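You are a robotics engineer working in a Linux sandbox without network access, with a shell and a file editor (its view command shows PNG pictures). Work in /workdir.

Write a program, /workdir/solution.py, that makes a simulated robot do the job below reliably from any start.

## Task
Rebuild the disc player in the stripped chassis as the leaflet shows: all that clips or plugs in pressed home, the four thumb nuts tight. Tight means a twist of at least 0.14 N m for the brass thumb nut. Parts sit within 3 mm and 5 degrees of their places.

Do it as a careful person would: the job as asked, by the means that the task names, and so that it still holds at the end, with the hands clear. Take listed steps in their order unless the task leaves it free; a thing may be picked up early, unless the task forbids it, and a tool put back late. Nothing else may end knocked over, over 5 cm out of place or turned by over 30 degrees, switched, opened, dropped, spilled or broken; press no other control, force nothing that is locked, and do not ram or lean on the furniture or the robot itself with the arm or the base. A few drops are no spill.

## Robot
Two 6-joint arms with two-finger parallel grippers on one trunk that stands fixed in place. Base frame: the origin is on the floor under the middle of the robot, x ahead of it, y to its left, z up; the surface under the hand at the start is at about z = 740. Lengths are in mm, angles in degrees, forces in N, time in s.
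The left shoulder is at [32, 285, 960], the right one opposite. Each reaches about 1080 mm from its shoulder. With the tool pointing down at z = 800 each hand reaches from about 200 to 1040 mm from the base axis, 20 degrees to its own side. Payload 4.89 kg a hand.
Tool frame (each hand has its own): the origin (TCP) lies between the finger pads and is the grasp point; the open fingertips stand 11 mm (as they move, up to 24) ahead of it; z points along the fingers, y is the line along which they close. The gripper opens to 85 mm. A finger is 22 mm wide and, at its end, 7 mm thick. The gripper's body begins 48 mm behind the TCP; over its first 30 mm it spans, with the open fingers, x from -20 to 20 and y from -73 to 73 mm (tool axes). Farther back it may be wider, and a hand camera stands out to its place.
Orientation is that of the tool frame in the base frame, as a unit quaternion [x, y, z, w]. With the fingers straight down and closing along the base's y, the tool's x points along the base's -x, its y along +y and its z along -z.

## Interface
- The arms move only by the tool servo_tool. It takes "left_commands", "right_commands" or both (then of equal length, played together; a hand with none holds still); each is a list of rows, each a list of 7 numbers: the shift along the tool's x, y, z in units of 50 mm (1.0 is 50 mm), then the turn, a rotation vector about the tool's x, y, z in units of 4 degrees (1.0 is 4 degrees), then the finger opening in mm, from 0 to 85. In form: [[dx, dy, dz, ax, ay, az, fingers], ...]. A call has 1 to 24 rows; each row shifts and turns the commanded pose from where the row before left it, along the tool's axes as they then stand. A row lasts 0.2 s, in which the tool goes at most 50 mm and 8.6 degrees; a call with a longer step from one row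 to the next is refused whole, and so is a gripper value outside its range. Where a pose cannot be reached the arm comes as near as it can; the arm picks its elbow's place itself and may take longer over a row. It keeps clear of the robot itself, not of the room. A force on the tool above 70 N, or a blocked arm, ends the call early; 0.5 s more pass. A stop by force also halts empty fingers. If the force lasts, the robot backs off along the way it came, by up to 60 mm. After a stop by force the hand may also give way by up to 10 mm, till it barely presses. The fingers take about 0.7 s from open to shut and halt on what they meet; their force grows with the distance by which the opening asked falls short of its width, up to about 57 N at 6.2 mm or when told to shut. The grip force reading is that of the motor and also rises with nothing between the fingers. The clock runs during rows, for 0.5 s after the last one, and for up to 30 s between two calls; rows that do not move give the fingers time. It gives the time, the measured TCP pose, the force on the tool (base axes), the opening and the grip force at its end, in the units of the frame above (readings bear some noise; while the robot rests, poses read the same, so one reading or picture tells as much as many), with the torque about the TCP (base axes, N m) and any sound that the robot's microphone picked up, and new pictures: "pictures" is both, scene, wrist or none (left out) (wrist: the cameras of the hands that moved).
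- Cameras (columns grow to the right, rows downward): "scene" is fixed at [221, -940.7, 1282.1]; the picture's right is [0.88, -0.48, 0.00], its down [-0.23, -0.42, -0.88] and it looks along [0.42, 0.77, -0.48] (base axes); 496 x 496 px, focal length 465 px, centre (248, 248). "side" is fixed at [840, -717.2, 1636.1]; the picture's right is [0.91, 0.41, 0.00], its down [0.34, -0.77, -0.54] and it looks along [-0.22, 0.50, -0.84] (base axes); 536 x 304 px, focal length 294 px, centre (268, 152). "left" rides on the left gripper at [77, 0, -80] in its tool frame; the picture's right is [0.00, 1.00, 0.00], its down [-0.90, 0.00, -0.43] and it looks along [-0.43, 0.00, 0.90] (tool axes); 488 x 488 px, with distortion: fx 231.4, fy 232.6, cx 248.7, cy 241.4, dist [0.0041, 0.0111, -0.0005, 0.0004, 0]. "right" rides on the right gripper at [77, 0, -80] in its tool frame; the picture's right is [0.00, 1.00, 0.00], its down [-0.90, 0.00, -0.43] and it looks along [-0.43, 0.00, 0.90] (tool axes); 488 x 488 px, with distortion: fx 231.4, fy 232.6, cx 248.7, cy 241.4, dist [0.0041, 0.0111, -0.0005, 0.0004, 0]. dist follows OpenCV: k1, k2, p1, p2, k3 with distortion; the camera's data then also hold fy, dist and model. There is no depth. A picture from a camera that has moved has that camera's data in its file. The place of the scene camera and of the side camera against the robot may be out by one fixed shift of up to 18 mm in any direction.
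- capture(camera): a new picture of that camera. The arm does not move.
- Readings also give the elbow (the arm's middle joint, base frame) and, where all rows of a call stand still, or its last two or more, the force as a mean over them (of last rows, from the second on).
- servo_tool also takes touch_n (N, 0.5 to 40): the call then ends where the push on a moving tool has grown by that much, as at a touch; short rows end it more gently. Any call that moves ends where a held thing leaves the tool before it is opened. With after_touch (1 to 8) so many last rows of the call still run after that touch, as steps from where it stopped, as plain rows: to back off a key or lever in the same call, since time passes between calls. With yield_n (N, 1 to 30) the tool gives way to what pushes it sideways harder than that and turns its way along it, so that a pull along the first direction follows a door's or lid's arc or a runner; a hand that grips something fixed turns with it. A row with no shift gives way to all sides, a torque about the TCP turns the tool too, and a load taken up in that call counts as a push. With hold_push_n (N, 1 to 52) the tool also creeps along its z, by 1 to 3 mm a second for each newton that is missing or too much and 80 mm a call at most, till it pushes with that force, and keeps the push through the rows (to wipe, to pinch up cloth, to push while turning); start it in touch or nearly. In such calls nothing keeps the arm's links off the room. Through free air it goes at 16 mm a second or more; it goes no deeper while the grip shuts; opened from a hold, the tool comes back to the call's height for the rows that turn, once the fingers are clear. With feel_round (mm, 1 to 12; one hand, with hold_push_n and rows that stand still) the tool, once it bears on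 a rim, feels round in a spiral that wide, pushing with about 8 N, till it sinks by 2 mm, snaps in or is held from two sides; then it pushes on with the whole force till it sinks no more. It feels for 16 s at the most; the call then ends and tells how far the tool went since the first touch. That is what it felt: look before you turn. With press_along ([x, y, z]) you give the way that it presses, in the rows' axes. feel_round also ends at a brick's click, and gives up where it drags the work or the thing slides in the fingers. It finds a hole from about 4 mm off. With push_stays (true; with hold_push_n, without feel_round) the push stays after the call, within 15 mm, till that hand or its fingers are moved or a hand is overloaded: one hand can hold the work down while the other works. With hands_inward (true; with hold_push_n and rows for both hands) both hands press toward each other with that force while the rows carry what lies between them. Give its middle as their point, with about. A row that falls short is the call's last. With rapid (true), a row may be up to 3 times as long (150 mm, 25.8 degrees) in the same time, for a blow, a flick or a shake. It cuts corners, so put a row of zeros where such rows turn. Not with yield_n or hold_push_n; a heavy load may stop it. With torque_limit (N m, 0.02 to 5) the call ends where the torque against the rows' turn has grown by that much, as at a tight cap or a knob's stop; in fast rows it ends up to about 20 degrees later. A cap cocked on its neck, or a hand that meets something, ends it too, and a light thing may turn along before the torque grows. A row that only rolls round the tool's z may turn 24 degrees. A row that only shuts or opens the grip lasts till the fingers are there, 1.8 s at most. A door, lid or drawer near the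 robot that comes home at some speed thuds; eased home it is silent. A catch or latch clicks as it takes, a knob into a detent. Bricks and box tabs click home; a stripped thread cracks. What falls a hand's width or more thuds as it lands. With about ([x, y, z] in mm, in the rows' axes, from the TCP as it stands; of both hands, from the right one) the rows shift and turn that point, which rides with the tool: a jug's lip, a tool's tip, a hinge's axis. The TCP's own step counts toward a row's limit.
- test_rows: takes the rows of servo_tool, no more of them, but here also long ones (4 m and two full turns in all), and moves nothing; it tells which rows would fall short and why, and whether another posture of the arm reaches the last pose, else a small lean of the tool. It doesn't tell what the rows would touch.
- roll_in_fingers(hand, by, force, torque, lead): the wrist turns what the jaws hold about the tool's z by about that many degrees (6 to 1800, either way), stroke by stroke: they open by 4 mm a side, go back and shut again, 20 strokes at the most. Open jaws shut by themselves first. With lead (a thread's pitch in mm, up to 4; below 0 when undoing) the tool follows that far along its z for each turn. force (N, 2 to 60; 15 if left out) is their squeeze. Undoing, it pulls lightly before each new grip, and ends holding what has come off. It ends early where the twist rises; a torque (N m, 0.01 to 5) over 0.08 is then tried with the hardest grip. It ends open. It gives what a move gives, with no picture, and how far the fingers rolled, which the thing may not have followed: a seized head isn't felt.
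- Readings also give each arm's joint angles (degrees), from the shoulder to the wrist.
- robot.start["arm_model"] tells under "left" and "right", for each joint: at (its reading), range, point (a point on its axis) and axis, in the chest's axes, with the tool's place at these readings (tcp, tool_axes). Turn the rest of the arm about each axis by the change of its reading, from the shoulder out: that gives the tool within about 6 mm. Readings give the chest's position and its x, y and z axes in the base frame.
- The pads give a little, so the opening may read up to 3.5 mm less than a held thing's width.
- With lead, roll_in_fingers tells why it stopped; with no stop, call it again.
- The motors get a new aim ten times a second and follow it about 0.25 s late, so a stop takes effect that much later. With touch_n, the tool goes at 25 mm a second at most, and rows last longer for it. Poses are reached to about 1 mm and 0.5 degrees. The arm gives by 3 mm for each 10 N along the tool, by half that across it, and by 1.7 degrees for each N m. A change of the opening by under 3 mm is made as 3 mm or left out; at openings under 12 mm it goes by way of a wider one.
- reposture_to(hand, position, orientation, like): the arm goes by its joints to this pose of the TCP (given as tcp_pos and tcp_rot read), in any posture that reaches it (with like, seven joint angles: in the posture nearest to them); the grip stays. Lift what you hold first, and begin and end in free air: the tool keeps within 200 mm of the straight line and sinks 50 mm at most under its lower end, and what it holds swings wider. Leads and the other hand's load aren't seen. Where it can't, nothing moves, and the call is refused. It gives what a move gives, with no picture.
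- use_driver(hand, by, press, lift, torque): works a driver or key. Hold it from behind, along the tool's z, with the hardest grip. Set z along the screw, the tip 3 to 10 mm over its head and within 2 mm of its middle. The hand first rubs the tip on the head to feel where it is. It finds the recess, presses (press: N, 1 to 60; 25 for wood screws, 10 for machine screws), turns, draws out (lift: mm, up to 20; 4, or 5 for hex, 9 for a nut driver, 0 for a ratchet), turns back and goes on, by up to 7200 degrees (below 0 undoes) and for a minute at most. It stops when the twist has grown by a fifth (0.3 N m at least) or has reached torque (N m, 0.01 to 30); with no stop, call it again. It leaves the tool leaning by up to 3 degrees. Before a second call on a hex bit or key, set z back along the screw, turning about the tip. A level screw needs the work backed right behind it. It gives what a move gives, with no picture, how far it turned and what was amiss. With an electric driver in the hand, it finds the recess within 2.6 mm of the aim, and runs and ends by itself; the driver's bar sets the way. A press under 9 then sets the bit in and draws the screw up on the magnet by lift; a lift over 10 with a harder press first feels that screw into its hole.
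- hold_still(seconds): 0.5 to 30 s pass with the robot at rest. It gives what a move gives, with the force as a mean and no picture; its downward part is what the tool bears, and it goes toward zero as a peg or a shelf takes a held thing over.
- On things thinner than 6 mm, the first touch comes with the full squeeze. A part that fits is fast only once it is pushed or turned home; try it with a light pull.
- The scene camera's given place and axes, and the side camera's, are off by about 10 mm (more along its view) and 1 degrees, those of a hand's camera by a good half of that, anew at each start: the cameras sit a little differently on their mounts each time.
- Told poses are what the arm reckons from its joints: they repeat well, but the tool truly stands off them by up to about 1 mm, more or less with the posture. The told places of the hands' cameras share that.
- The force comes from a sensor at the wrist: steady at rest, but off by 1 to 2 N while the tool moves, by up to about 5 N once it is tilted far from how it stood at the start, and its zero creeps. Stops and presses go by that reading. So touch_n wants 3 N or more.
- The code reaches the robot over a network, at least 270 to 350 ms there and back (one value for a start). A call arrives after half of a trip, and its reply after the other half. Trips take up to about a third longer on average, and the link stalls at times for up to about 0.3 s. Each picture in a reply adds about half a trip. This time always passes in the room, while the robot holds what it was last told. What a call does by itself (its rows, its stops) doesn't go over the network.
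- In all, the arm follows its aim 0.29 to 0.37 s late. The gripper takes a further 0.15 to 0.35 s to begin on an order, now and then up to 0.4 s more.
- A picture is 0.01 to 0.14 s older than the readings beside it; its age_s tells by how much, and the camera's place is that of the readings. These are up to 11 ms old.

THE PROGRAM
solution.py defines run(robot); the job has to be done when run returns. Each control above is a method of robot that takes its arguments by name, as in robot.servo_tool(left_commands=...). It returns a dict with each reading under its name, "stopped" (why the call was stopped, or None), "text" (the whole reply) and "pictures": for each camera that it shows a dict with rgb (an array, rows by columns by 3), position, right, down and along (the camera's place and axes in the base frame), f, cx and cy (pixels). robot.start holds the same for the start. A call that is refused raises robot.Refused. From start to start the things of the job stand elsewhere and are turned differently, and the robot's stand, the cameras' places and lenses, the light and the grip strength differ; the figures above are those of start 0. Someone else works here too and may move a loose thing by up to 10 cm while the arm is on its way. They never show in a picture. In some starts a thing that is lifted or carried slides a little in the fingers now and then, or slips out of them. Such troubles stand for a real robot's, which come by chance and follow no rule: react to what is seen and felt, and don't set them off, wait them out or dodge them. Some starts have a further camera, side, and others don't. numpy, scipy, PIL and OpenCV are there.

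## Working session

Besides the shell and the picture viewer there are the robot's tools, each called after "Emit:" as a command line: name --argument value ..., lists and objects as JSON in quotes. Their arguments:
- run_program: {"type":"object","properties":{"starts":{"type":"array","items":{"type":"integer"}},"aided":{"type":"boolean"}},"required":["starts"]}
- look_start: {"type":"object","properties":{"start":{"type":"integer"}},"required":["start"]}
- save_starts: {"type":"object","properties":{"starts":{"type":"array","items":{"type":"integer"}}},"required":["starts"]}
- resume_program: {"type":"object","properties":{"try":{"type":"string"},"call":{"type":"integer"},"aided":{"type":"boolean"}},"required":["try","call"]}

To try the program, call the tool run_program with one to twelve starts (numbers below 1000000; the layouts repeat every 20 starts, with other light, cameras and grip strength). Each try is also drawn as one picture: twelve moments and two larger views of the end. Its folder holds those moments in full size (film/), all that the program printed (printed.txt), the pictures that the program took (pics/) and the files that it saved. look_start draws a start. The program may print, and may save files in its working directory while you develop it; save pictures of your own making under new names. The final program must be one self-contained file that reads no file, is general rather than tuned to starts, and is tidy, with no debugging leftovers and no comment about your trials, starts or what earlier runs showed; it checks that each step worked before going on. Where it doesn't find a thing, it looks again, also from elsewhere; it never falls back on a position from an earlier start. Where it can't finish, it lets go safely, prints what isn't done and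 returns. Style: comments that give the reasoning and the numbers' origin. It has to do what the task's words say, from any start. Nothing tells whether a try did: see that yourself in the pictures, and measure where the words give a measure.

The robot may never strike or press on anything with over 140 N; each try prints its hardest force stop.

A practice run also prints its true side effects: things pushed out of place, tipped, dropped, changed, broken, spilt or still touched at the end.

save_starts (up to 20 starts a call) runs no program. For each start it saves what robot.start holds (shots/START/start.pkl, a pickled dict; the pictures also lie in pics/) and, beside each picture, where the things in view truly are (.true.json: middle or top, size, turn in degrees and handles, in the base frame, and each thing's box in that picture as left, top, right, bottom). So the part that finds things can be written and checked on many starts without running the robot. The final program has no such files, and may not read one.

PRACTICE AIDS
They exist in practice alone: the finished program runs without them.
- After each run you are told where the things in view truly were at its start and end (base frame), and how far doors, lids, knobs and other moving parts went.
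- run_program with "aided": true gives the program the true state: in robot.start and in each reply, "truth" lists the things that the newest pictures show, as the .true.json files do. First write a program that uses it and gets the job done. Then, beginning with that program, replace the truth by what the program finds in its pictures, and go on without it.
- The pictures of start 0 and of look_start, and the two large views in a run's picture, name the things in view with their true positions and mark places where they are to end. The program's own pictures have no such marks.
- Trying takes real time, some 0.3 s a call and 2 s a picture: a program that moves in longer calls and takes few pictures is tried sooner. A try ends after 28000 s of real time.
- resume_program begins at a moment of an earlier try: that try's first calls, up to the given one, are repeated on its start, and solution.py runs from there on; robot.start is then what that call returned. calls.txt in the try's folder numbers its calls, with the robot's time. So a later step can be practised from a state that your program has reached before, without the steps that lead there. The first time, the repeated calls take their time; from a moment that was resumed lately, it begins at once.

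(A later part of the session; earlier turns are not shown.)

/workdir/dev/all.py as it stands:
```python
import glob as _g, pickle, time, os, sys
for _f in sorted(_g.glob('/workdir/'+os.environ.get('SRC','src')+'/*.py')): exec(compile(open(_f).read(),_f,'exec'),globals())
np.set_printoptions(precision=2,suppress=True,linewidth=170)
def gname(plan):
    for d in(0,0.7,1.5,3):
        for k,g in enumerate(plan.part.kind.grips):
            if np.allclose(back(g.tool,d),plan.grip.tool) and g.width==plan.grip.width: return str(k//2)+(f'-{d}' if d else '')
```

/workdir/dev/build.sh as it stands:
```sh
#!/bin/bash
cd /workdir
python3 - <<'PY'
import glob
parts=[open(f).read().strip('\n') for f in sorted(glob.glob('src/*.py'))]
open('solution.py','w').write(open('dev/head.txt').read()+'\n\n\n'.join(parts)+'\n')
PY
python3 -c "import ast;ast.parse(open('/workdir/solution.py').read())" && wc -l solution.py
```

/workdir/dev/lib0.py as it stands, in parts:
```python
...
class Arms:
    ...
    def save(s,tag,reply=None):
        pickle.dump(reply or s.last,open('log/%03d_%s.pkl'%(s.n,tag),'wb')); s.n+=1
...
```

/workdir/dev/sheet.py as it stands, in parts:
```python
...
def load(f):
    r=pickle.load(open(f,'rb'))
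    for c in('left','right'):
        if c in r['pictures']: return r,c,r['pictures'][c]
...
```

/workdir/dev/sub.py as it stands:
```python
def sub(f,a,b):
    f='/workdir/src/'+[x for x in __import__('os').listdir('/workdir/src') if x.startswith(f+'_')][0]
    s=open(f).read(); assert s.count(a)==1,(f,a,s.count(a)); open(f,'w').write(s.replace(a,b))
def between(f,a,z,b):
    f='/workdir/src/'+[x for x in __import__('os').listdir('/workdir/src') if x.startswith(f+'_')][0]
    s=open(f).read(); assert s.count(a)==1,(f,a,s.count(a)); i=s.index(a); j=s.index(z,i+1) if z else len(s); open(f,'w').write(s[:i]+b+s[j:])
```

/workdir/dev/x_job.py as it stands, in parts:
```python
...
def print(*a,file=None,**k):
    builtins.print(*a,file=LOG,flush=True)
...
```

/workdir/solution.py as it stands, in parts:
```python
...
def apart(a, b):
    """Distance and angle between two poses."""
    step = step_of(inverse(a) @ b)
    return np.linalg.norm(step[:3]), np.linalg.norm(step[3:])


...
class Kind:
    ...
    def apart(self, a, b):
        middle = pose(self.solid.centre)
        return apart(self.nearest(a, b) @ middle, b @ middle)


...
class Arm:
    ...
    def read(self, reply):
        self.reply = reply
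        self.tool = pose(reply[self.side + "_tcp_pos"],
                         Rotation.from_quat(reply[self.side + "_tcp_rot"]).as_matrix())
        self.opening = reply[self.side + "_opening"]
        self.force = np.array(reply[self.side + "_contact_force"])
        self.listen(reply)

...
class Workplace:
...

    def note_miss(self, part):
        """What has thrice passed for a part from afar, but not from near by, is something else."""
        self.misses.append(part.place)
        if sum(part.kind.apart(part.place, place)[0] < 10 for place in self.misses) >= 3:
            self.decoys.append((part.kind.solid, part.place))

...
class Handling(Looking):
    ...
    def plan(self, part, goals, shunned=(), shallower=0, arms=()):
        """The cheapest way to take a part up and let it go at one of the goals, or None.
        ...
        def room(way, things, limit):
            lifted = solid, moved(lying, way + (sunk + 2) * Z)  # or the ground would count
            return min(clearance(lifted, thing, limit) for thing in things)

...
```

Emit:
save_starts --starts '[500040,500041,500042,500043,500044,500045,500046,500047,500048,500049,500050,500051,500052,500053,500054,500055,500056,500057,500058,500059]'

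```text
shots/500040: start.pkl, pics/000_scene.true.json, pics/000_right.true.json, pics/000_left.true.json, pics/000_side.true.json
shots/500041: start.pkl, pics/000_scene.true.json, pics/000_right.true.json, pics/000_left.true.json, pics/000_side.true.json
shots/500042: start.pkl, pics/000_scene.true.json, pics/000_right.true.json, pics/000_left.true.json, pics/000_side.true.json
shots/500043: start.pkl, pics/000_scene.true.json, pics/000_right.true.json, pics/000_left.true.json, pics/000_side.true.json
shots/500044: start.pkl, pics/000_scene.true.json, pics/000_right.true.json, pics/000_left.true.json, pics/000_side.true.json
shots/500045: start.pkl, pics/000_scene.true.json, pics/000_right.true.json, pics/000_left.true.json, pics/000_side.true.json
shots/500046: start.pkl, pics/000_scene.true.json, pics/000_right.true.json, pics/000_left.true.json, pics/000_side.true.json
shots/500047: start.pkl, pics/000_scene.true.json, pics/000_right.true.json, pics/000_left.true.json, pics/000_side.true.json
shots/500048: start.pkl, pics/000_scene.true.json, pics/000_right.true.json, pics/000_left.true.json, pics/000_side.true.json
shots/500049: start.pkl, pics/000_scene.true.json, pics/000_right.true.json, pics/000_left.true.json, pics/000_side.true.json
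shots/500050: start.pkl, pics/000_scene.true.json, pics/000_right.true.json, pics/000_left.true.json, pics/000_side.true.json
shots/500051: start.pkl, pics/000_scene.true.json, pics/000_right.true.json, pics/000_left.true.json, pics/000_side.true.json
shots/500052: start.pkl, pics/000_scene.true.json, pics/000_right.true.json, pics/000_left.true.json, pics/000_side.true.json
shots/500053: start.pkl, pics/000_scene.true.json, pics/000_right.true.json, pics/000_left.true.json, pics/000_side.true.json
shots/500054: start.pkl, pics/000_scene.true.json, pics/000_right.true.json, pics/000_left.true.json, pics/000_side.true.json
shots/500055: start.pkl, pics/000_scene.true.json, pics/000_right.true.json, pics/000_left.true.json, pics/000_side.true.json
shots/500056: start.pkl, pics/000_scene.true.json, pics/000_right.true.json, pics/000_left.true.json, pics/000_side.true.json
shots/500057: start.pkl, pics/000_scene.true.json, pics/000_right.true.json, pics/000_left.true.json, pics/000_side.true.json
shots/500058: start.pkl, pics/000_scene.true.json, pics/000_right.true.json, pics/000_left.true.json, pics/000_side.true.json
shots/500059: start.pkl, pics/000_scene.true.json, pics/000_right.true.json, pics/000_left.true.json, pics/000_side.true.json
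```

```bash
cd /workdir && python3 /tmp/t_st.py
```

```text
193 left [-64, -37, -12, 12, 35, 58, 82, 107]
1 101 [[415.0, 513.0, 683.0, 716.0], [76.0, 101.0, 360.0, 609.0], [999.0, 1000.0, 1108.0, 1109.0], [0.0, 0.0, 0.0, 0.0], [85.0, 85.0, 85.0, 85.0]]
-1 101 [[484.0, 496.0, 688.0, 717.0], [-440.0, -423.0, -160.0, -144.0], [1000.0, 1002.0, 1107.0, 1108.0], [0.0, 0.0, 0.0, 0.0], [85.0, 85.0, 85.0, 85.0]]
```

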